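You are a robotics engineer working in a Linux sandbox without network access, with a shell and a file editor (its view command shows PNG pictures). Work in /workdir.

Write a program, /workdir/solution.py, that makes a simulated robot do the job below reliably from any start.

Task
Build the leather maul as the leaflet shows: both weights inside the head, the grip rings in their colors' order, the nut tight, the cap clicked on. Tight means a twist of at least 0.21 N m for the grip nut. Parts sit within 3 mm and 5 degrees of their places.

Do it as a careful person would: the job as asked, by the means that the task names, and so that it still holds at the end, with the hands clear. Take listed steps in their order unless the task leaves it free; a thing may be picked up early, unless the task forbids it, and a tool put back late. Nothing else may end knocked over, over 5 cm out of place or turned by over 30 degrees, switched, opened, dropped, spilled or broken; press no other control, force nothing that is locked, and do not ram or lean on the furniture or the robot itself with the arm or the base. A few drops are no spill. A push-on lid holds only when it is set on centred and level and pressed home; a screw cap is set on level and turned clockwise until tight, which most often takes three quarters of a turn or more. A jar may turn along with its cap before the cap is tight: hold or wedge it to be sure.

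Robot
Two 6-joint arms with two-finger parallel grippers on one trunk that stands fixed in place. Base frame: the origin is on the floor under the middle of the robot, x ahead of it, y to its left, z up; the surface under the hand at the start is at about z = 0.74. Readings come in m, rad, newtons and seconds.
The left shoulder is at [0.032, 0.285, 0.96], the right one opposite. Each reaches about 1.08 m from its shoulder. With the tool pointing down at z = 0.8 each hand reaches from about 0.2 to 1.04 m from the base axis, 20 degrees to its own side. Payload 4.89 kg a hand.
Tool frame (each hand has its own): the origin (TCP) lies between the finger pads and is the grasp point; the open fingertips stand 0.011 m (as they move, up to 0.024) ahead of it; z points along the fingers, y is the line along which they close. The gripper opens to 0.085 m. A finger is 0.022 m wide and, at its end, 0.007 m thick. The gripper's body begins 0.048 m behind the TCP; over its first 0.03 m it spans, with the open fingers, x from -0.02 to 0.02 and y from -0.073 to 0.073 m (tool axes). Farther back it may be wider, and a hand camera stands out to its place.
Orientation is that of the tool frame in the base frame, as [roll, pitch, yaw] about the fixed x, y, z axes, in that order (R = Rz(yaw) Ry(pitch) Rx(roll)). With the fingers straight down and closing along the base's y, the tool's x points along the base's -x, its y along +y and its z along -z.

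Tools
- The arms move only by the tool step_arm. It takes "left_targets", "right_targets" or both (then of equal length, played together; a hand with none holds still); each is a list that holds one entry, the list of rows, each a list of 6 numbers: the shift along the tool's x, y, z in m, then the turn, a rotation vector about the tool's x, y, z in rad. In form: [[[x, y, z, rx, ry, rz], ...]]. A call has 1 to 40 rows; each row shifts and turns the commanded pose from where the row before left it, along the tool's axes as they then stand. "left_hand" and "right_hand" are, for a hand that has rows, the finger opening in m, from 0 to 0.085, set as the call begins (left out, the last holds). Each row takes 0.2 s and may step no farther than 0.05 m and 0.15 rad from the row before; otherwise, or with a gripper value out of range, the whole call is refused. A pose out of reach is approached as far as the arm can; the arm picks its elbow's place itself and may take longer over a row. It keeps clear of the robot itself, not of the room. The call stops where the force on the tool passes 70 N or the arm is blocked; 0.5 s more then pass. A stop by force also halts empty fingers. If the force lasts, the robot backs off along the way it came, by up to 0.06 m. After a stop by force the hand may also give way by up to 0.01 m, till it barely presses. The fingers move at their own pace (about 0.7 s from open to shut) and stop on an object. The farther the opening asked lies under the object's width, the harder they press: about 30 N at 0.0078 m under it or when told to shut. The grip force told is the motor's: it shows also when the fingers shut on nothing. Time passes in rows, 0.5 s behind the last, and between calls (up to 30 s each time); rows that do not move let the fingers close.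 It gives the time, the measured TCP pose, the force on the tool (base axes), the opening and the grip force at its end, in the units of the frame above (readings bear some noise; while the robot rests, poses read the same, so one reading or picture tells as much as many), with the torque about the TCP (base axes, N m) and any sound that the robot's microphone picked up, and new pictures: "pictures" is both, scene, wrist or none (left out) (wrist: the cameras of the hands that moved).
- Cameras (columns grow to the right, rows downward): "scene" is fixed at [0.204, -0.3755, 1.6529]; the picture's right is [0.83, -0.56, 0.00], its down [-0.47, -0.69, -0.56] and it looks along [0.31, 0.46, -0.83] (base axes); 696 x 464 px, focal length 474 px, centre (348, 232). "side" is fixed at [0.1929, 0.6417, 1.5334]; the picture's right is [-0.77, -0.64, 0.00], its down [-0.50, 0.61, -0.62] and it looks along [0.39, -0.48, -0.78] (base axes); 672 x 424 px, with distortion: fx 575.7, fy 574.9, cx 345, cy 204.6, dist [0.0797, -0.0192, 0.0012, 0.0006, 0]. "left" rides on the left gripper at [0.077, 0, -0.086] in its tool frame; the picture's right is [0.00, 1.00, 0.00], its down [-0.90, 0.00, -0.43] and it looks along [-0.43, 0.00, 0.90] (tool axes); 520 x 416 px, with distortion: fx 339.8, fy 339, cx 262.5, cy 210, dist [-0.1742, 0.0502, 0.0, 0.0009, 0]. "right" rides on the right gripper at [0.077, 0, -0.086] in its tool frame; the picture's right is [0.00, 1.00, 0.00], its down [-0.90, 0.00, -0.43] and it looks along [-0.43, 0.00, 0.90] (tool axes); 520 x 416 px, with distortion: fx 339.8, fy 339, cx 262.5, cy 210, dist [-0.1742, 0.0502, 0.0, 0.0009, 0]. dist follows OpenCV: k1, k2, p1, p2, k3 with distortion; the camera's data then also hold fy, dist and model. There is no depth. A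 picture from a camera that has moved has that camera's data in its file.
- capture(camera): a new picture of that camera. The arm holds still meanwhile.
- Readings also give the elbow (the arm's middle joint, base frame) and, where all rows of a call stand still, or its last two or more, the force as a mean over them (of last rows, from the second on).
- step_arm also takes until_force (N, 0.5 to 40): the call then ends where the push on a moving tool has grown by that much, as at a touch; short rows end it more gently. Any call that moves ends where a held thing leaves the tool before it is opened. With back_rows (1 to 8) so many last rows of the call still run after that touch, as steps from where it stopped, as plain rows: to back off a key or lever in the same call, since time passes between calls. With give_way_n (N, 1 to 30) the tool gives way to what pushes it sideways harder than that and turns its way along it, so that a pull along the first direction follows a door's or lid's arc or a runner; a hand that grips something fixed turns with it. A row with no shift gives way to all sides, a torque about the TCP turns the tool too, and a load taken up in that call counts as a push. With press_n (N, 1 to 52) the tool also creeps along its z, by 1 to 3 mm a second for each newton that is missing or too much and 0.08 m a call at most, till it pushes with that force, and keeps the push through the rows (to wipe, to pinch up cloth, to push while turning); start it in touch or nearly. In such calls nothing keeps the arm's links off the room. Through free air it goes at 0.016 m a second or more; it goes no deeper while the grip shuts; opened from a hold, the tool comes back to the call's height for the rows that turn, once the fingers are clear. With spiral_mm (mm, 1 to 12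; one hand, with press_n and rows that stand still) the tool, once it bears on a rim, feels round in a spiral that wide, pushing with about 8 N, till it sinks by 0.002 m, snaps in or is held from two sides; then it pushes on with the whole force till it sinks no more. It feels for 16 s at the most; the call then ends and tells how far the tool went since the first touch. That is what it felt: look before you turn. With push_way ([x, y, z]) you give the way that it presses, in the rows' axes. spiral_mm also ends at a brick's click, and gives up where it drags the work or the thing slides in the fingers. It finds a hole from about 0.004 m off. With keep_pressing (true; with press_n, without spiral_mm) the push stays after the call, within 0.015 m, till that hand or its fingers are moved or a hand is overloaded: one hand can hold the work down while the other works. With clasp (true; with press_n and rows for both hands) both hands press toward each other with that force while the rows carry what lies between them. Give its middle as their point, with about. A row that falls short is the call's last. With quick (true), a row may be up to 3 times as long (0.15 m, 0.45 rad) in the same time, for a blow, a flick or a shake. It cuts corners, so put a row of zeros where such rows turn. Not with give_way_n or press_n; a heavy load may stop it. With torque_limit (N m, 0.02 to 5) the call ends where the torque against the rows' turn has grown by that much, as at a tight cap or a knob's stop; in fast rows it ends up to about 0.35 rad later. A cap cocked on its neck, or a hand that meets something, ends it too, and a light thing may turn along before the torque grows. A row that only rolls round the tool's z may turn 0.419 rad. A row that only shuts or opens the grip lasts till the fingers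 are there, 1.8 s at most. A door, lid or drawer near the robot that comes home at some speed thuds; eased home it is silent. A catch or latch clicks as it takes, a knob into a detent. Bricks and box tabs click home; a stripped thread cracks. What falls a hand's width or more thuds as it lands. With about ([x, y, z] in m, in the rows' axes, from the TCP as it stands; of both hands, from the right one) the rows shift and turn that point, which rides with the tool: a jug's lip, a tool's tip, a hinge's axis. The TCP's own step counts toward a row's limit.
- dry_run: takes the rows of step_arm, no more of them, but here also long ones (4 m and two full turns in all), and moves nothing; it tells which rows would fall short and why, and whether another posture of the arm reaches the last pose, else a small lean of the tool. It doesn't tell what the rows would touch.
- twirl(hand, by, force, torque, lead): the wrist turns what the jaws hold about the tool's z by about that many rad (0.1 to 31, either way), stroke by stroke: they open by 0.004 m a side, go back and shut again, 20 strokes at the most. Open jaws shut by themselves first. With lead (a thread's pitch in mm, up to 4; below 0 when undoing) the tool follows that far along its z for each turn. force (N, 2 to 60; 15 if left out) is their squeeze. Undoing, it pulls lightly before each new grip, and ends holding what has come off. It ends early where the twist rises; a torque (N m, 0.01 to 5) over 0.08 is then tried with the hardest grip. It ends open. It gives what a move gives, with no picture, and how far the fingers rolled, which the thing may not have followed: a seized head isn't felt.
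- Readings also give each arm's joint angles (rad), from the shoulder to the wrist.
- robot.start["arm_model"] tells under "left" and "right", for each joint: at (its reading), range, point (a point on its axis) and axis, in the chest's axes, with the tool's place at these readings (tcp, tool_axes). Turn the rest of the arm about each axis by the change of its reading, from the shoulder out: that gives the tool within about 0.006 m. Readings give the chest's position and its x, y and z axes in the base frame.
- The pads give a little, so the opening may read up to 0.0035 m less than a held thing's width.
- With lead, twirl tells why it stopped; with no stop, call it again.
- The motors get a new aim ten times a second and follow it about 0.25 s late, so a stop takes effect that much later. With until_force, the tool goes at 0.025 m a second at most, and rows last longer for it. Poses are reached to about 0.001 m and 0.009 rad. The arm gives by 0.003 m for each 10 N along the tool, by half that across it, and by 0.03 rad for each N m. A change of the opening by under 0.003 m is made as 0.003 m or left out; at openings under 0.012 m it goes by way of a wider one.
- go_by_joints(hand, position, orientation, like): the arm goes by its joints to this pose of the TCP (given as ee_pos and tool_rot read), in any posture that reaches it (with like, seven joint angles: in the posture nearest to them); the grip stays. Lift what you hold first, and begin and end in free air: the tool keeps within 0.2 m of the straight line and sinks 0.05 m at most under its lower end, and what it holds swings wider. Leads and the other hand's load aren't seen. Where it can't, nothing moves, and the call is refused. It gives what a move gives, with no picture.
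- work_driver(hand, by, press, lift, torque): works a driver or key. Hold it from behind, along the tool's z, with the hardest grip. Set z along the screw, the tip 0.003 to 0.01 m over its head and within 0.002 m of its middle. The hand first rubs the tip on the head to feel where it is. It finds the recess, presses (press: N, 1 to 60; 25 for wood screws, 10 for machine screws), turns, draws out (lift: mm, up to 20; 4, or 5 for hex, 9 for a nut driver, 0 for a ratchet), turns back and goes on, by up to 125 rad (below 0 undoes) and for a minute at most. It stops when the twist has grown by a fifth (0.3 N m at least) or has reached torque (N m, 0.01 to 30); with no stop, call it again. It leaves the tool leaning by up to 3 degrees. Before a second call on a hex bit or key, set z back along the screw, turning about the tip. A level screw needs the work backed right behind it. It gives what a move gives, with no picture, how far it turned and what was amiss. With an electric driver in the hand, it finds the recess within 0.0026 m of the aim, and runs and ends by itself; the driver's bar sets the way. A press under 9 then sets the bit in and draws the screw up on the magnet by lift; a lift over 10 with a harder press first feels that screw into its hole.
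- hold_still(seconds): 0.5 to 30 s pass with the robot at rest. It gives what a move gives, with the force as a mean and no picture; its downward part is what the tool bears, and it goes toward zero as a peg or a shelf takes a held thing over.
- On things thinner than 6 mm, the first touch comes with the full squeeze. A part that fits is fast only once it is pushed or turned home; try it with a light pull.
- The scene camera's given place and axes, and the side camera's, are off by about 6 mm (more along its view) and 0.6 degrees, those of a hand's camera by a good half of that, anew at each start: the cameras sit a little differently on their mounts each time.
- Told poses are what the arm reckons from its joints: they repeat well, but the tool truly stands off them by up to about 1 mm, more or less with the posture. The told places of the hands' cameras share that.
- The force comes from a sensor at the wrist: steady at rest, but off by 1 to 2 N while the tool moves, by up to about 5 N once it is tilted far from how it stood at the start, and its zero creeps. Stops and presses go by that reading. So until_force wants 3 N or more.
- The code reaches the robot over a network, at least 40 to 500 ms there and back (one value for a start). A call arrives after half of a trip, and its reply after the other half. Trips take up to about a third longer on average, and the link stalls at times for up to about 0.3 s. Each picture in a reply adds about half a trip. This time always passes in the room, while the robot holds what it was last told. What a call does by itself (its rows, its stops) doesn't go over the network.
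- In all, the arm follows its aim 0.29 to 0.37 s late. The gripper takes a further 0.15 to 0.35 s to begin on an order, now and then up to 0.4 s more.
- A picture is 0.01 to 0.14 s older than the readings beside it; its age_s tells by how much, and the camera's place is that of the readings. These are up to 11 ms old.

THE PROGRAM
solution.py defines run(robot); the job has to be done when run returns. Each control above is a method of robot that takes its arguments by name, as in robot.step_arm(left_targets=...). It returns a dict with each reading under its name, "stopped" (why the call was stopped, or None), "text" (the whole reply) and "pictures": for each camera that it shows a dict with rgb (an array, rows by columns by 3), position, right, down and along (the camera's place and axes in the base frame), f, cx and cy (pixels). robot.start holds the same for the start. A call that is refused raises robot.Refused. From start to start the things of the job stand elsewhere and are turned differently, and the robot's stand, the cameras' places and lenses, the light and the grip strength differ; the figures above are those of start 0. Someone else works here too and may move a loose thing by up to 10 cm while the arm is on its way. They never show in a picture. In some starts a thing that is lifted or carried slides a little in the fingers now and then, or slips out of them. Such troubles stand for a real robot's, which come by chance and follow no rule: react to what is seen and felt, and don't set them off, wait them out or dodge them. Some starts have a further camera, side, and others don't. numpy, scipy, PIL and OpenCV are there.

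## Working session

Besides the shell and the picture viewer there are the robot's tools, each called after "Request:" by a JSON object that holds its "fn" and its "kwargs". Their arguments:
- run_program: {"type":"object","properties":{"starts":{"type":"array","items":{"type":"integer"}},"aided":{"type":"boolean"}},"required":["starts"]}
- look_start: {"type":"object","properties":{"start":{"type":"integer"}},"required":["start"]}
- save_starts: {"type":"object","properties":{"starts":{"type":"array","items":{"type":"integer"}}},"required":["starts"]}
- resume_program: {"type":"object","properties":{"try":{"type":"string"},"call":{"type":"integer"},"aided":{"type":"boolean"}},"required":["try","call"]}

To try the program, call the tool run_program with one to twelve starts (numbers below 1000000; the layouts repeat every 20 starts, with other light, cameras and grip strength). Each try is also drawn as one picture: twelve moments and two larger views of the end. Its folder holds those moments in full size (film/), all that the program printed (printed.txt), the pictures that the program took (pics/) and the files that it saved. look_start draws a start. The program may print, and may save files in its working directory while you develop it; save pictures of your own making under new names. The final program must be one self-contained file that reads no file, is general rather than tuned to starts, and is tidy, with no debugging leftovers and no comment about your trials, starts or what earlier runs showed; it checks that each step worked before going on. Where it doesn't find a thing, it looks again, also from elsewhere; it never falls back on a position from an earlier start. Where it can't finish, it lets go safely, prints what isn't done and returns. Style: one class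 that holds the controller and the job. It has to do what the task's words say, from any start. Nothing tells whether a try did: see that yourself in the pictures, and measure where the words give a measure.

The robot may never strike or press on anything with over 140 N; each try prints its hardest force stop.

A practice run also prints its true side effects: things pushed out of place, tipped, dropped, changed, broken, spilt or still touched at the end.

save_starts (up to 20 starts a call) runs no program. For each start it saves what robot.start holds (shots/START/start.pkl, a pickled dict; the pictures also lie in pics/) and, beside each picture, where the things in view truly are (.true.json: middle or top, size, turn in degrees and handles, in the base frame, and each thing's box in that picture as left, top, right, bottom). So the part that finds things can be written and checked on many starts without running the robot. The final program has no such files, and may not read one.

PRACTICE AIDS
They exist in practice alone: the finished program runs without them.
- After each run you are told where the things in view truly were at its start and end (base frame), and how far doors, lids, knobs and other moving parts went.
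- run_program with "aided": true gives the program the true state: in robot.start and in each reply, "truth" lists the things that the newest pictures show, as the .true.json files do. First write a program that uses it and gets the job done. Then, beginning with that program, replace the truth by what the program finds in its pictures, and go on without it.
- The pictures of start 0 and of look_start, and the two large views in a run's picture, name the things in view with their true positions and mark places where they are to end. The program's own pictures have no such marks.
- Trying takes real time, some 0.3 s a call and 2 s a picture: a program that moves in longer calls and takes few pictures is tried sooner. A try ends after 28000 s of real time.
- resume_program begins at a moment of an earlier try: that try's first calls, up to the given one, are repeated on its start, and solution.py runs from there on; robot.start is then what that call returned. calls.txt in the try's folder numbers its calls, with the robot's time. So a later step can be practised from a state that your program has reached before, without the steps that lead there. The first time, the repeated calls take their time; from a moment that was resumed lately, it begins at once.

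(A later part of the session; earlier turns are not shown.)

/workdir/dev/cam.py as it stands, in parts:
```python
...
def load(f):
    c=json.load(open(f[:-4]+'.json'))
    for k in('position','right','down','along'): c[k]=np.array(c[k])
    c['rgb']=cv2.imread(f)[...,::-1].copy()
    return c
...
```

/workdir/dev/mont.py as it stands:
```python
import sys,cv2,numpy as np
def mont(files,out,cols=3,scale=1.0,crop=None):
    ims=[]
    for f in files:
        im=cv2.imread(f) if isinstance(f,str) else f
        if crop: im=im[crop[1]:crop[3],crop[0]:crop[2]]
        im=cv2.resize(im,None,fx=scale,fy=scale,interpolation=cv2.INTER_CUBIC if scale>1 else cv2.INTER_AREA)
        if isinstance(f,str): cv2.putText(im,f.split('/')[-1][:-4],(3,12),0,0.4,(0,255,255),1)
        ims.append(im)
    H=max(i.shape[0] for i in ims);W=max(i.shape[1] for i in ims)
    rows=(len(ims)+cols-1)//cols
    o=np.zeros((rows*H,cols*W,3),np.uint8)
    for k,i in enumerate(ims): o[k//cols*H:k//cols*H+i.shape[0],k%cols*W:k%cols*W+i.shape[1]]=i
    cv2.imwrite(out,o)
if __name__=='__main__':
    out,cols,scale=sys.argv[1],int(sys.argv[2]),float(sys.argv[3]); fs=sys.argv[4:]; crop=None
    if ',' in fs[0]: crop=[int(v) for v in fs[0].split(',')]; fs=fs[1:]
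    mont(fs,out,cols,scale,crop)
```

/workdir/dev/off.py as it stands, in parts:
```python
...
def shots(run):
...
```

```bash
cd /workdir; cat dev/aided1.py; cat dev/aided2.py; cat dev/off.py; cat dev/fake.py; cat tmp/f.py; cat tmp/sv.py
```

```text
    def __init__(self, robot):
        self.robot = robot; self.state = robot.start
        self.yaw = {h: 0.0 for h in HANDS}
        self.stack = []; self.parts = []; self.core = None
        self.logf = open('log.txt','w')
        self.board = SimpleNamespace(top=0.752, centre=np.array([0.8,0]), axes=np.eye(2), half=np.array([0.3,0.6]))

    def on_rod(self, h):
        return self.core.centre + (h - SHAPES['core'][1] / 2) * self.core.axis

    def seat(self, index):
        """Height of a part's underside over the underside of the foot."""
        below = [kind for kind in ORDER[:index] if kind != "weight" or index < 2]
        return SHAPES["core"][1] + sum(SHAPES[kind][1] for kind in below)

    def stack_parts(self):
        return [SimpleNamespace(kind=kind, axis=self.core.axis, centre=self.on_rod(self.seat(i) + SHAPES[kind][1] / 2))
                for i, kind in enumerate(self.stack)]

    def log(self,*a):
        print(*a,file=self.logf,flush=True)
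    def note(self,tag,hand):
        s=self.state
        extra=[l for l in s['text'].split('\n') if not l.startswith(('left_','right_','chest','time','left joints','right joints','stops so'))]
        self.log(f"{s['time']:.1f}",tag,hand,np.round(self.pose(hand),4),'F',s[hand+'_force'],'T',s[hand+'_wrist_torque'],'op',s[hand+'_opening'],s[hand+'_finger_force'],' | '.join(extra)[:300])
    def shot(self,hand,tag):
        import json
        r=self.robot.capture(camera=hand); self.state={**self.state,'pictures':r['pictures'],'truth':r['truth']}
        if not self.shots: self.log('capture keys',list(r),r['text'])
        self.shots.append(dict(tag=tag,hand=hand,time=self.state['time'],pos=self.state[hand+'_ee_pos'],rot=self.state[hand+'_tool_rot'],opening=self.opening(hand),truth=self.state.get('truth'),cam={k:(v.tolist() if hasattr(v,'tolist') else v) for k,v in self.state['pictures'][hand].items() if k!='rgb'},n=len(self.stack)))
        cv2.imwrite(f'shot{len(self.shots)-1:03d}.png',self.state['pictures'][hand]['rgb'][...,::-1])
        json.dump(self.shots,open('shots.json','w'))
        return self.state.get('truth')
    def kind(self,name):
        return {'maul core':'core','maul weight':'weight','maul head':'head','brass collar':'collar','pommel disc':'pommel','grip nut':'nut','end cap':'cap'}.get(name,name.replace(' grip',''))
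    def update(self,truth):
        for t in truth:
            k=self.kind(t['name']); c=np.array(t['centre'])
            if k=='core':
                self.core=SimpleNamespace(kind=k,centre=np.r_[c[:2],0.756],axis=UP.copy()); continue
        for k in SHAPES:
            ts=[t for t in truth if self.kind(t['name'])==k and np.linalg.norm(np.array(t['centre'][:2])-self.core.centre[:2])>0.01 and t['centre'][2]<0.8]
            ps=[p for p in self.parts if p.kind==k]
            if ts and ps:
                D=cdist([t['centre'] for t in ts],[p.centre for p in ps])
                for i,j in zip(*linear_sum_assignment(D)):
                    if D[i,j]>0.003: self.log('MOVED',k,ps[j].centre,'->',ts[i]['centre'],'tilt',ts[i]['tilt'])
                    ps[j].centre=np.array(ts[i]['centre']); ps[j].tilt=ts[i]['tilt']

    def grasp_pose(self,part,yaw,lean):
        radius,height,_=SHAPES[part.kind]
        tip=self.reach(2*radius)
        g=np.array([0,0,tip-0.008])
        corner=0.008*np.cos(lean)+0.011*abs(np.sin(lean))
        z=part.centre[2]-height/2+corner+max(0.002,height-0.027)
        pose=np.array([0,0,0,yaw,lean],float)
        pose[:3]=np.r_[part.centre[:2],z]-self.axes(pose)@g
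        return pose

    def plan_pick(self,part):
        obst=self.obstacles(part); op=2*SHAPES[part.kind][0]+0.014
        leans={'weight':[(53,0),(0,1)],'head':[(53,0),(0,1)],'nut':[(0,0)],'cap':[(0,0)]}.get(part.kind,[(0,0),(15,.6),(-15,.6)])
        opts=[]
        for lean,pen in leans:
            for yaw in np.radians(np.arange(-180,181,15)):
                pose=self.grasp_pose(part,yaw,np.radians(lean))
                gap=min(self.gap('left',self.shifted(pose,UP*d),op,obst) for d in (0,0.03,0.07,0.12))
                if gap<MIN_GAP: continue
                for hand in HANDS:
                    opts.append((pen-60*min(gap,0.016)+0.1*abs(yaw-self.yaw[hand]*0.5)-0.5*SIDE[hand]*part.centre[1]+0.1*(hand!=self.active),hand,pose,gap))
        opts.sort(key=lambda o:o[0])
        for c,hand,pose,gap in opts:
            r=self.route(hand,pose,op,obst)
            if r: return hand,pose,op,r[0],gap
        raise Trouble('no grasp '+part.kind)

    def plan_put(self,hand,kind,centre,lean,depth):
        obst=self.obstacles(); op=2*SHAPES[kind][0]; H=SHAPES[kind][1]
        opts=[]
        for yaw in sorted(np.radians(np.arange(-180,181,15)),key=lambda y:abs(y-self.yaw[hand]*(1 if lean>0.5 else 0.3))):
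            pose=np.array([0,0,0,yaw,lean],float)
            pose[:3]=self.on_rod(CORE_LENGTH+0.012+H/2)-self.axes(pose)@centre
            end=self.shifted(pose,-UP*(0.012+depth))
            look=self.shifted(pose,UP*0.02+(0.15*np.array([np.cos(yaw),np.sin(yaw),0]) if lean>0.5 else 0))
            if self.gap(hand,end,op+0.012,obst)<0.002: continue
            r=self.route(hand,look,op,obst,drop=max(0,H-0.025))
            if r and self.way_gap(hand,[pose,end],op,obst,start=(look,r[1]))[0]>0.002: return r[0],pose
        raise Trouble('no put '+kind)

    def build(self,upto=14):
        self.shots=[]; self.active='left'
        truth=self.robot.start['truth']
        self.parts=[SimpleNamespace(kind=self.kind(t['name']),centre=np.array(t['centre']),axis=UP.copy(),tilt=t['tilt']) for t in truth if t['name']!='maul core']
        self.update(truth)
        x=max(p.centre[0] for p in self.parts); self.board.centre=np.array([x+0.04-0.3,0]); 
        self.park('right')
        for hand in HANDS:
            s=SIDE[hand]
            for p,y in (([0.68,0.12,1.05],-80),([0.66,0.28,1.05],0),([0.68,0.30,1.05],80)):
                self.move(hand,[np.array([p[0],s*p[1],p[2],s*np.radians(y),np.radians(15)])]); self.update(self.shot(hand,'survey'))
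            self.park(hand)
        for i,kind in enumerate(ORDER[:upto]):
            for attempt in range(3):
                if self.one(i,kind): break
            else: raise Trouble('failed '+kind)

    def one(self,i,kind):
        part=[p for p in self.parts if p.kind==kind][0]
        if part.tilt>5: raise Trouble('tilted '+kind)
        self.log('=====',kind)
        R,H,_=SHAPES[kind]
        if self.active!=('left' if part.centre[1]>0 else 'right'): self.park(self.active)
        hand,pose,op,way,gap=self.plan_pick(part)
        if hand!=self.active: self.park(self.active)
        self.active=hand
        self.log('gap',round(gap,4))
        way[-1]=self.shifted(pose,UP*0.06)
        self.move(hand,way,op); self.note('over',hand)
        old=part.centre.copy(); self.update(self.shot(hand,'near '+kind))
        if np.linalg.norm(old-part.centre)>0.004: return False
        self.move(hand,[self.shifted(pose,UP*0.022)]); 
        if self.move(hand,[pose],step=0.005,until_force=8): self.note('BLOCKED',hand); self.move(hand,[way[-1]]); return False
        self.set_opening(hand,0); self.note('grip',hand)
        p,A=self.tool(hand); centre=A.T@(part.centre-p); centre[1]=0
        self.parts=[q for q in self.parts if q is not part]
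        lean=pose[4]
        seat=CORE_LENGTH-self.seat(i)
        depth=min(seat,0.044+centre[2]+H/2) if lean<0.5 else seat
        way,top=self.plan_put(hand,kind,centre,lean,depth)
        stop=self.move(hand,way); self.note('carried',hand)
        truth=self.shot(hand,'held '+kind)
        p,A=self.tool(hand)
        for t in truth:
            if self.kind(t['name'])==kind and t['centre'][2]>0.85 and np.linalg.norm(t['centre']-p)<0.05:
                now=A.T@(np.array(t['centre'])-p); self.log('in hand',np.round(centre*1000,1),'now',np.round(now*1000,1),'tilt',t['tilt'])
                if np.linalg.norm(now-centre)>0.002: centre=now
        if stop:
            self.log('LOST'); self.parts.insert(0,part)
            self.move(hand,[np.r_[self.pose(hand)[:2],1.05,self.pose(hand)[3],0]],0.085); self.update(self.shot(hand,'lost '+kind))
            self.state['truth']=self.robot.capture(camera='scene')['truth']; self.update(self.state['truth']); self.log([t for t in self.state['truth'] if self.kind(t['name'])==kind])
            return False
        self.update(truth)
        top[:3]=self.on_rod(CORE_LENGTH+0.012+H/2)-self.axes(top)@centre
        self.move(hand,[self.shifted(top,UP*0.02),self.shifted(top,-UP*0.006)],step=0.03); self.note('tip',hand)
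        stop=self.move(hand,[self.shifted(top,-UP*(0.012+min(depth,0.05)))],step=0.005,until_force=4); self.note('on',hand)
        if not stop and depth>0.05:
            if depth>0.075: self.move(hand,[self.shifted(top,-UP*(0.012+depth-0.015))],step=0.015); self.note('down',hand)
            stop=self.move(hand,[self.shifted(top,-UP*(0.012+depth-0.001))],step=0.005,until_force=4); self.note('end',hand)
        self.log('short by',round((self.pose(hand)[2]-(top[2]-0.012-depth))*1000,1))
        self.set_opening(hand,2*R+0.012); self.note('open',hand)
        self.stack.append(kind)
        here=self.pose(hand)
        self.move(hand,[self.at_height(here,self.safe_height())]); self.note('up',hand)
        truth=self.shot(hand,'after '+kind); self.update(truth)
        self.log([(t['centre'],t['tilt']) for t in truth if self.kind(t['name']) in (kind,'core')],'seat',round(0.752+self.seat(i)+H/2,4))
        return True

def run(robot):
    m=MaulBuilder(robot)
    try: m.build()
    except Trouble as e: print(e)
    except Exception:
        import traceback; m.log(traceback.format_exc()); print('CRASH')

def run(robot):
    import pickle,traceback
    if 'arm_model' not in robot.start: robot.start['arm_model']=pickle.load(open('/workdir/shots/1/start.pkl','rb'))['arm_model']
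    m=MaulBuilder(robot); m.shots=[]; m.active='left'
    try: exp(m)
    except Exception: m.log(traceback.format_exc()); print('CRASH')
def exp(m):
    m.stack=list(ORDER[:13]); m.core=SimpleNamespace(kind='core',centre=np.array([0.511,0.0517,0.756]),axis=UP.copy())
    cap=SimpleNamespace(kind='cap',centre=np.array([0.744,0.01,0.76]),axis=UP.copy(),tilt=0); m.parts=[cap]
    def tr(tag,names=('nut','core','head','pommel','cap')):
        t=m.robot.capture(camera='scene')['truth']
        m.log(tag,[(m.kind(x['name']),x['centre'],x['yaw'],x['tilt']) for x in t if m.kind(x['name']) in names])
    m.park('left')
    lean=np.radians(58); yaw=np.radians(-110)
    pose=m.grasp_pose(m.core,yaw,lean); pose[2]-=0.0003
    back=0.06*np.array([np.cos(yaw),np.sin(yaw),0.3])
    pre=m.shifted(pose,back)
    m.log('gap',m.gap('right',pose,0.072,m.obstacles()),m.way_gap('right',[m.at_height(pre,1.03),pre,pose],0.072,m.obstacles()))
    m.move('right',[m.at_height(pre,1.03),pre],0.072); m.note('pre','right')
    m.move('right',[pose],step=0.005,until_force=6); m.note('at','right')
    m.set_opening('right',0.0); m.note('hold','right')
    m.shot('right','hold'); tr('held')
    top=np.array([0.511,0.0517,0.9555+0.0237+0.003,0,0])
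    m.move('left',[m.at_height(top,1.05),top],0.04); m.note('nut','left'); m.shot('left','nut')

    import time
    def roll(hand,by,step=0.41,opening=None,wait=0,rest=0,**kw):
        n=int(np.ceil(abs(by)/step))
        return m.command(hand,[np.zeros(6)]*wait+[[0,0,0,0,0,by/n]]*n+[np.zeros(6)]*rest,opening,**kw)
    def room(hand):
        q=m.joints(hand); _,d,_,A=m.chain(hand,q); s=np.sign(d[6]@A[:,2]); return 2.9-s*q[6], 2.9+s*q[6]
    total=0; 
    for k in range(8):
        roll('left',-room('left')[1],opening=0.036,wait=1); m.note('back','left')
        p,A=m.tool('left'); goal=np.r_[top[:2],top[2]-0.002-total/6.283*0.00125]
        m.command('left',[np.r_[A.T@(goal-p),0,0,0]])
        by=min(room('left')[0],34.5-total)
        st=roll('left',by,opening=0.025,wait=1,torque_limit=0.15); total+=by; m.note('turn','left')
        if k in(0,5): tr('t',('nut','core'))
        if st or total>34.4: break
    roll('left',-room('left')[1],opening=0.036,wait=1)
    st=roll('left',5.5,step=0.15,opening=0.025,wait=1,torque_limit=0.12); m.note('snug','left'); tr('t',('nut','core'))
    for k in range(9):
        roll('left',0.03,opening=0.0,rest=2); m.note('inc','left'); m.log('   right',m.state['right_wrist_torque'])
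        if k%3==2: tr('t',('nut','core'))
        if abs(m.state['left_wrist_torque'][2])>0.5: break
    m.set_opening('left',0.04); m.note('open','left')
    roll('left',room('left')[0]-2.9); m.yaw['left']=0
    m.move('left',[m.at_height(m.pose('left'),1.04)]); m.shot('left','nutdone')
    pose=m.grasp_pose(cap,0,0); pose[2]+=0.002
    m.move('left',[m.at_height(pose,1.04),m.shifted(pose,UP*0.06)],0.036); m.shot('left','near cap')
    m.move('left',[m.shifted(pose,UP*0.02)]); m.move('left',[pose],step=0.01); m.set_opening('left',0); m.note('grip','left')
    p,A=m.tool('left'); c=A.T@(cap.centre-p); c[1]=0
    top=np.array([0.511,0.0517,0.974+0.008+0.006,0,0]); top[:3]-=m.axes(top)@c
    m.move('left',[m.at_height(pose,1.04),m.at_height(top,1.04)]); m.shot('left','held cap')
    m.move('left',[top]); m.note('top','left')
    m.move('left',[m.shifted(top,-UP*0.022)],step=0.002,until_force=4); m.note('touch','left'); tr('t',('cap','nut'))
    for f in (8,16,25):
        m.command('left',np.zeros((6,6)),press_n=f); m.note('press%d'%f,'left'); tr('t',('cap','nut'))
    m.move('left',[m.shifted(m.pose('left'),UP*0.004)],step=0.001,until_force=4); m.note('pull','left')
    m.set_opening('left',0.036); m.move('left',[m.at_height(top,1.04)]); m.shot('left','capdone')
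    m.set_opening('right',0.072); m.move('right',[pre]); m.note('off','right')
"""offline harness: saved pictures -> views"""
import json,glob,os,sys,types,numpy as np,cv2
from scipy.spatial.transform import Rotation as Rot
np.set_printoptions(precision=2,suppress=True,linewidth=170)
def module(parts=None):
    fs=parts or sorted(glob.glob('/workdir/dev/p[0-9]_*.py'))
    src=''.join(open(f).read() for f in fs)
    open('/workdir/tmp/built.py','w').write(src)
    M=types.ModuleType('built'); exec(compile(src,'/workdir/tmp/built.py','exec'),M.__dict__); return M
S=module()
def kind(name):
    return {'maul core':'core','maul weight':'weight','maul head':'head','brass collar':'collar','pommel disc':'pommel','grip nut':'nut','end cap':'cap'}.get(name,name.replace(' grip',''))
def builder():
    m=S.MaulBuilder.__new__(S.MaulBuilder); m.mount={}; m.board_tint={}; m.sightings=[]; m.state={}; m.bias={h:[np.zeros(3)] for h in S.HANDS}; m.parts=[]; m.core=None; m.stack=[]
    m.board=types.SimpleNamespace(top=0.752); return m
CAM=np.array([[0,1,0],[-np.cos(np.radians(25.4)),0,-np.sin(np.radians(25.4))],[-np.sin(np.radians(25.4)),0,np.cos(np.radians(25.4))]]).T
def shots(run):
    if os.path.exists(run+'/shots.json'):
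        sh=json.load(open(run+'/shots.json'))
        for i,x in enumerate(sh): x['file']=f'{run}/shot{i:03d}.png'; x['i']=i
        return sh
    out=[]
    n=int(run.split('start')[-1])%20; th={}
    for f in glob.glob(f'/workdir/shots/{n}/pics/*.true.json'):
        for t in json.load(open(f))['things']: th[(t['name'],tuple(t['centre']))]=t
    for i,f in enumerate(sorted(glob.glob(run+'/pics/*.png'))):
        if '/000_' in f: continue
        c=json.load(open(f[:-4]+'.json')); A=np.array([c['right'],c['down'],c['along']]).T@CAM.T
        out.append(dict(tag='survey',hand=f[:-4].split('_')[-1],cam=c,file=f,i=i,opening=0.085,rot=list(Rot.from_matrix(A).as_euler('xyz')),truth=list(th.values()),n=0))
    return out
def view(m,x):
    A=Rot.from_euler('xyz',x['rot']).as_matrix(); h=x['hand']
    m.state[h+'_tool_rot']=x['rot']; m.state[h+'_ee_pos']=np.array(x['cam']['position'])-A@[0.077,0,-0.086]
    v=m.view_of({**x['cam'],'rgb':cv2.imread(x['file'])[...,::-1]},h,x['opening']); v.shot=x; v.tool=m.tool(h); return v
def truth(m,x):
    out=[]
    for t in x['truth']:
        k=kind(t['name'])
        if k in S.HEIGHT:
            p=m.part(k,np.array(t['centre'])-[0,0,S.HEIGHT[k]/2]); p.tilt=t['tilt']
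            if abs(p.base[2]-0.752)<0.0012: p.base[2]=0.752
            out.append(p)
    return out
def draw(m,v,groups,scale=3,crop=None,others=(),gamma=0.7):
    im=(255*(np.clip(cv2.imread(v.shot['file']) if hasattr(v,'shot') else v.image[...,::-1],0,255)/255.)**gamma).astype(np.uint8)
    im=cv2.resize(im,None,fx=scale,fy=scale,interpolation=cv2.INTER_CUBIC)
    im[cv2.resize(v.free,None,fx=scale,fy=scale,interpolation=0)==0,0]=140
    for g in groups:
        o=m.outline(v,g,others)
        for p,w in zip(o.pixels,o.weights):
            cv2.circle(im,tuple(int(a) for a in np.round((p+0.5)*scale-0.5)),0 if scale<4 else 1,(0,255,0) if w>0.9 else (255,255,0),-1)
    if crop: im=im[crop[1]*scale:crop[3]*scale,crop[0]*scale:crop[2]*scale]
    return im
def true_view(m,run,x):
    import pickle
    global MOUNTS
    if 'MOUNTS' not in globals(): MOUNTS=pickle.load(open('/workdir/tmp/mounts.pkl','rb'))
    m.mount={h:MOUNTS[run][h][0] for h in S.HANDS}
    v=view(m,x); b=MOUNTS[run][x['hand']][1]; v.place=v.place+b; v.tool=(v.tool[0]+b,v.tool[1]); return v
def R(n,k='010'): return f'/workdir/runs/{k}_start{n}'
def twists(shift=(),turn=()):
    return [np.r_[s,0,0,0] for s in shift]+[np.r_[0,0,0,t] for t in turn]
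"""kinematic stand-in for the robot, to check planning without the simulator"""
import pickle,json,glob,numpy as np
from scipy.spatial.transform import Rotation as Rot
class Fake:
    class Refused(Exception): pass
    def __init__(s,n):
        s.start=pickle.load(open(f'/workdir/shots/{n}/start.pkl','rb'))
        th={}
        for f in glob.glob(f'/workdir/shots/{n}/pics/*.true.json'):
            for t in json.load(open(f))['things']: th[(t['name'],tuple(t['centre']))]=t
        s.start['truth']=list(th.values()); s.st=dict(s.start); s.st['truth']=[]; s.m=None; s.yaw={'left':0,'right':0}
    def step_arm(s,**k):
        st=s.st=dict(s.st)
        for h in('left','right'):
            if h+'_targets' not in k: continue
            p=np.array(st[h+'_ee_pos']);R=Rot.from_euler('xyz',st[h+'_tool_rot']).as_matrix(); q=np.array(st[h+'_joint angles'])
            rows=k[h+'_targets'][0]; assert 0<len(rows)<=40
            for r in rows:
                assert np.linalg.norm(r[:3])<=0.05 and np.linalg.norm(r[3:])<=0.15,r
                p=p+R@r[:3];R=R@Rot.from_rotvec(r[3:]).as_matrix()
                q2=s.m.solve(h,np.r_[p,np.arctan2(-R[0,1],R[1,1]),np.arctan2(R[2,0],-R[2,2])],q)
                if q2 is None: print('  fake: unreachable',h,p.round(3),q.round(2))
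                else: q=q2
            st[h+'_ee_pos']=list(p);st[h+'_tool_rot']=list(Rot.from_matrix(R).as_euler('xyz'));st[h+'_joint angles']=list(q)
            if h+'_hand' in k: st[h+'_opening']=k[h+'_hand']
            st['time']+=0.2*len(rows)+0.8
        return st
    def capture(s,camera): return s.st
import sys,os,time; sys.path[:0]=['/workdir','/workdir/dev']; os.chdir('/workdir/tmp')
import solution as S, fake
S.MaulBuilder.shot=lambda *a:[]
for n in map(int,sys.argv[1:]):
    r=fake.Fake(n); m=S.MaulBuilder(r); r.m=m; t=time.time()
    try: m.build(); print(n,'ok',round(r.st['time']),round(time.time()-t))
    except S.Trouble as e: print(n,e)
import sys,pickle,os,time; sys.path.insert(0,'/workdir/dev')
from off import *
MO=pickle.load(open('/workdir/tmp/mounts.pkl','rb'))
runs=sorted(glob.glob('/workdir/runs/010_*')+glob.glob('/workdir/runs/007_*')+glob.glob('/workdir/runs/005_*'))
if len(sys.argv)>1: runs=[r for r in runs if any(r.endswith(a) for a in sys.argv[1:])]
for run in runs:
    m=builder(); m.built=0; t=time.time(); sh=[x for x in shots(run) if x['tag']=='survey']
    V=[view(m,x) for x in sh]
    for v in V: v.place=v.place+MO[run][v.hand][1]
    m.find_board(V); m.first_sightings(V); t1=time.time()
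    for h in S.HANDS: m.calibrate(h)
    m.find_board(V); t2=time.time()
    left=m.take_stock(V,('core',)+S.ORDER)
    print(run[-11:],'t',round(t1-t),round(t2-t1),round(time.time()-t2),'board',m.board.centre*1000,m.board.half*2000,round(np.degrees(np.arctan2(m.board.axes[1,0],m.board.axes[0,0])),1),'sight',len(m.sightings),'MISSING' if left else '',left)
    print('    mount err',*[a for h in S.HANDS for a in((m.mount[h][0]-MO[run][h][0][0])*1000,np.degrees(Rot.from_matrix(m.mount[h][1]@MO[run][h][0][1].T).as_rotvec()))])
    T=[p for x in sh for p in truth(m,x)]; out=[]
    for p in m.bodies():
        c=p.base+p.axis*S.HEIGHT[p.kind]/2
        q=min((q for q in T if q.kind==p.kind),key=lambda q:np.linalg.norm(q.base+[0,0,S.HEIGHT[q.kind]/2]-c)); e=(c-q.base-[0,0,S.HEIGHT[q.kind]/2])*1000; tilt=np.degrees(np.arccos(p.axis[2]))
        if np.linalg.norm(e)>1.5 or p.rating<0.6 or tilt>1 or q.tilt>1: out.append(f'{p.kind} {p.rating:.2f} e{e.round(1)} tilt {tilt:.0f}/{q.tilt}')
    print('   ',*out,sep=' | ')
```

View /workdir/start0/pics/000_scene.png

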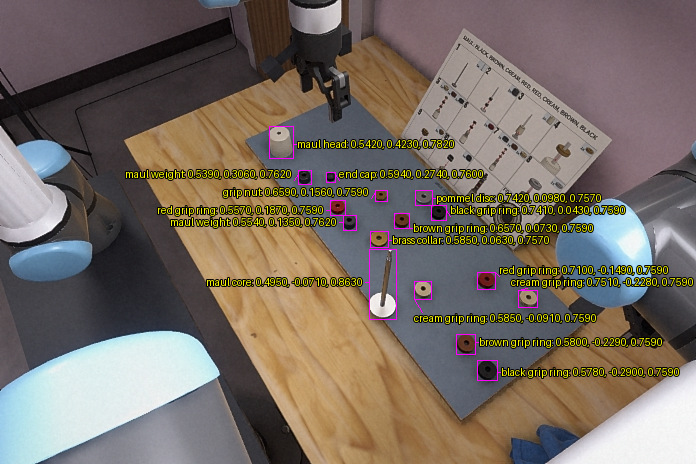

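```bash
cd /workdir; ls runs; ls runs/010_start0 | head -30; ls runs/010_start0/pics | head -20; ls runs/010_start0/pics | wc -l; cat runs/010_start0/calls.txt | head -40; ls tmp
```

```text
002_start0
003_start0
004_start0
005_start10
005_start14
005_start4
005_start7
006_start0
006_start1
006_start10
006_start2
006_start3
006_start6
006_start8
006_start9
007_start1
008_start1
009_start1
010_start0
010_start10
010_start11
010_start12
010_start13
010_start16
010_start2
010_start3
010_start8
010_start9
011_start3
calls.txt
film
film.png
log.txt
pics
printed.txt
shot000.png
shot001.png
shot002.png
shot003.png
shot004.png
shot005.png
shot006.png
shot007.png
shot008.png
shot009.png
shot010.png
shot011.png
shot012.png
shot013.png
shot014.png
shot015.png
shot016.png
shot017.png
shot018.png
shot019.png
shot020.png
shot021.png
shot022.png
shot023.png
000_left.json
000_left.png
000_right.json
000_right.png
000_scene.json
000_scene.png
000_side.json
000_side.png
003_left.json
003_left.png
006_left.json
006_left.png
008_left.json
008_left.png
012_right.json
012_right.png
015_right.json
015_right.png
017_right.json
017_right.png
104
1 1.7 s step_arm
2 4.7 s step_arm
3 4.8 s capture
4 7.6 s step_arm
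5 7.7 s capture
6 10.7 s step_arm
7 10.8 s capture
8 14.0 s step_arm
9 17.0 s step_arm
10 17.1 s capture
11 19.9 s step_arm
12 20.0 s capture
13 22.8 s step_arm
14 22.9 s capture
15 26.1 s step_arm
16 30.3 s step_arm
17 30.6 s capture
18 31.6 s step_arm
19 33.3 s step_arm
20 35.1 s step_arm
21 40.6 s step_arm
22 40.8 s capture
23 43.0 s step_arm
24 46.1 s step_arm
25 48.9 s step_arm
26 50.5 s step_arm
27 52.3 s step_arm
28 54.2 s step_arm
29 54.4 s capture
30 59.2 s step_arm
31 59.4 s capture
32 60.4 s step_arm
33 62.1 s step_arm
34 63.9 s step_arm
35 68.8 s step_arm
36 68.9 s capture
37 71.0 s step_arm
38 73.9 s step_arm
39 76.5 s step_arm
40 77.8 s step_arm
a.png
b.png
built.py
cal.py
cal2.py
cal3.py
cal4.py
col.py
f.py
lay.py
leaf0.png
log.txt
m.py
mounts.pkl
o1.txt
o2.txt
obs.pkl
ov.py
ov2.py
prof.out
prof.py
scene_0.png
scene_12.png
scene_16.png
scene_4.png
scene_8.png
sv.py
```

```bash
cd /workdir; python3 - <<'E'
import json
sh=json.load(open('runs/010_start0/shots.json'))
h=[f'runs/010_start0/shot{i:03d}.png' for i,x in enumerate(sh) if x['tag'].startswith('held')]
a=[f'runs/010_start0/shot{i:03d}.png' for i,x in enumerate(sh) if x['tag'].startswith('after')]
import os
os.system('python3 dev/mont.py tmp/a.png 4 0.75 '+' '.join([h[i] for i in (0,1,2,3,4,7,12,13)]+[a[i] for i in (0,1,2,3,4,7,12,13)]))
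E
cut -c1-220 runs/010_start0/log.txt | sed -n 1,45p
```

```text
capture keys ['stopped', 'text', 'taken', 'truth', 'pictures'] taken
===== weight
gap 0.0207
30.3 over left [ 0.5595  0.1245  0.8365 -1.0535  0.932 ] F [0.1, 1.2, 2.3] T [-0.3, -0.12, 0.05] op 0.0443 0.1 
35.1 grip left [ 0.5606  0.1244  0.7772 -1.0425  0.927 ] F [0.2, 1.3, 2.1] T [-0.25, -0.11, 0.05] op 0.0295 30.5 
40.6 carried left [ 0.3773 -0.1841  1.032  -2.3563  0.927 ] F [0.9, 0.9, -0.2] T [-0.13, 0.18, -0.01] op 0.0295 29.9 
in hand [-4.7  0.  19.1] now [-4.4 -0.3 19.1] tilt 0
43.0 tip left [ 0.487  -0.08    1.0046 -2.3633  0.923 ] F [1.1, 0.5, 0.2] T [-0.16, 0.22, 0.04] op 0.0295 29.6 
46.1 on left [ 0.486  -0.0797  0.9492 -2.3549  0.923 ] F [0.7, 0.9, -0.1] T [-0.14, 0.17, -0.01] op 0.0295 29.6 
48.9 down left [ 0.4867 -0.0798  0.8001 -2.3549  0.923 ] F [0.3, 0.9, 0.0] T [-0.15, 0.13, -0.03] op 0.0295 29.7 
50.5 end left [ 0.4863 -0.08    0.7855 -2.3545  0.932 ] F [0.7, 0.8, -0.1] T [-0.14, 0.15, -0.01] op 0.0295 30.0 
short by 0.3
52.3 open left [ 0.4864 -0.0799  0.7854 -2.3539  0.931 ] F [0.6, 0.9, 0.5] T [-0.12, 0.12, -0.04] op 0.0421 0.1 
54.2 up left [ 0.4869 -0.0801  1.03   -2.3583  0.928 ] F [0.2, 1.0, 0.4] T [-0.12, 0.07, -0.1] op 0.0421 0.0 
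[([0.495, -0.071, 0.863], 0), ([0.495, -0.071, 0.77], 0), ([0.539, 0.306, 0.762], 0)] seat 0.77
===== weight
gap 0.017
59.2 over left [ 0.5496  0.3005  0.8368 -0.5227  0.925 ] F [-0.8, 0.3, 2.0] T [-0.09, -0.28, 0.0] op 0.0454 0.2 
63.9 grip left [ 0.5498  0.3003  0.7775 -0.5219  0.925 ] F [-0.3, 0.3, 2.4] T [-0.1, -0.24, 0.04] op 0.0295 30.2 
68.8 carried left [0.6354 0.0094 1.0314 0.5159 0.928 ] F [-0.4, -0.4, -1.1] T [0.08, -0.05, 0.04] op 0.0295 29.9 
in hand [-5.   0.  19.1] now [-4.5  0.1 19.7] tilt 0
71.0 tip left [ 0.5059 -0.0651  1.0043  0.5277  0.92  ] F [-0.2, -0.4, -0.1] T [0.13, -0.12, 0.02] op 0.0295 30.2 
73.9 on left [ 0.5062 -0.0648  0.9496  0.5261  0.928 ] F [-0.3, -0.3, 0.2] T [0.21, -0.13, -0.04] op 0.0295 29.1 
76.5 down left [ 0.5057 -0.0655  0.82    0.5261  0.928 ] F [-0.6, -0.3, -0.2] T [0.14, -0.15, 0.04] op 0.0295 30.4 
77.8 end left [ 0.505  -0.0653  0.8063  0.5203  0.923 ] F [-0.2, -0.6, 0.2] T [0.12, -0.15, 0.04] op 0.0295 30.2 
short by 0.8
79.4 open left [ 0.5053 -0.0651  0.8072  0.5203  0.923 ] F [-0.4, -0.7, 0.9] T [0.15, -0.13, -0.01] op 0.0421 0.0 
81.1 up left [ 0.5049 -0.0649  1.0288  0.5211  0.918 ] F [-0.8, -0.9, 0.3] T [0.14, -0.08, -0.04] op 0.0421 0.0 
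[([0.495, -0.072, 0.863], 0), ([0.495, -0.072, 0.77], 0), ([0.495, -0.072, 0.79], 0)] seat 0.79
===== head
gap 0.0551
85.8 over left [0.5503 0.425  0.8642 0.2611 0.934 ] F [-0.2, -0.2, 1.1] T [0.11, -0.15, 0.01] op 0.0691 0.0 
91.2 grip left [0.551  0.4255 0.8059 0.2607 0.923 ] F [-0.2, -0.6, 1.7] T [0.13, -0.22, -0.02] op 0.0547 29.9 
96.0 carried left [0.6329 0.0083 1.0604 0.525  0.921 ] F [-0.5, -0.8, -0.6] T [0.13, -0.1, 0.0] op 0.0547 29.5 
in hand [-13.4   0.   21.9] now [-12.9  -0.5  21.7] tilt 0
98.3 tip left [ 0.5034 -0.068   1.0338  0.5245  0.925 ] F [-0.5, -0.7, -0.3] T [0.15, -0.15, 0.01] op 0.0547 29.5 
101.5 on left [ 0.5019 -0.0664  0.9777  0.5249  0.925 ] F [-0.5, -0.8, -0.3] T [0.18, -0.14, -0.03] op 0.0547 30.1 
104.3 down left [ 0.5029 -0.0667  0.83    0.5261  0.926 ] F [-0.5, -1.1, -0.6] T [0.17, -0.1, -0.03] op 0.0547 30.1 
106.0 end left [ 0.5031 -0.0673  0.8146  0.5245  0.923 ] F [-0.8, -0.1, -0.1] T [0.14, -0.12, 0.02] op 0.0547 30.0 
short by 0.7
107.5 open left [ 0.5031 -0.0673  0.8146  0.5155  0.923 ] F [-0.4, -0.7, 0.9] T [0.14, -0.12, 0.02] op 0.0673 0.2 
109.3 up left [ 0.5039 -0.0674  1.0296  0.5215  0.921 ] F [-0.5, -0.5, 0.2] T [0.09, -0.05, 0.0] op 0.0673 0.0 
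[([0.495, -0.072, 0.863], 0), ([0.495, -0.072, 0.79], 0)] seat 0.79
===== collar
gap 0.0394
```

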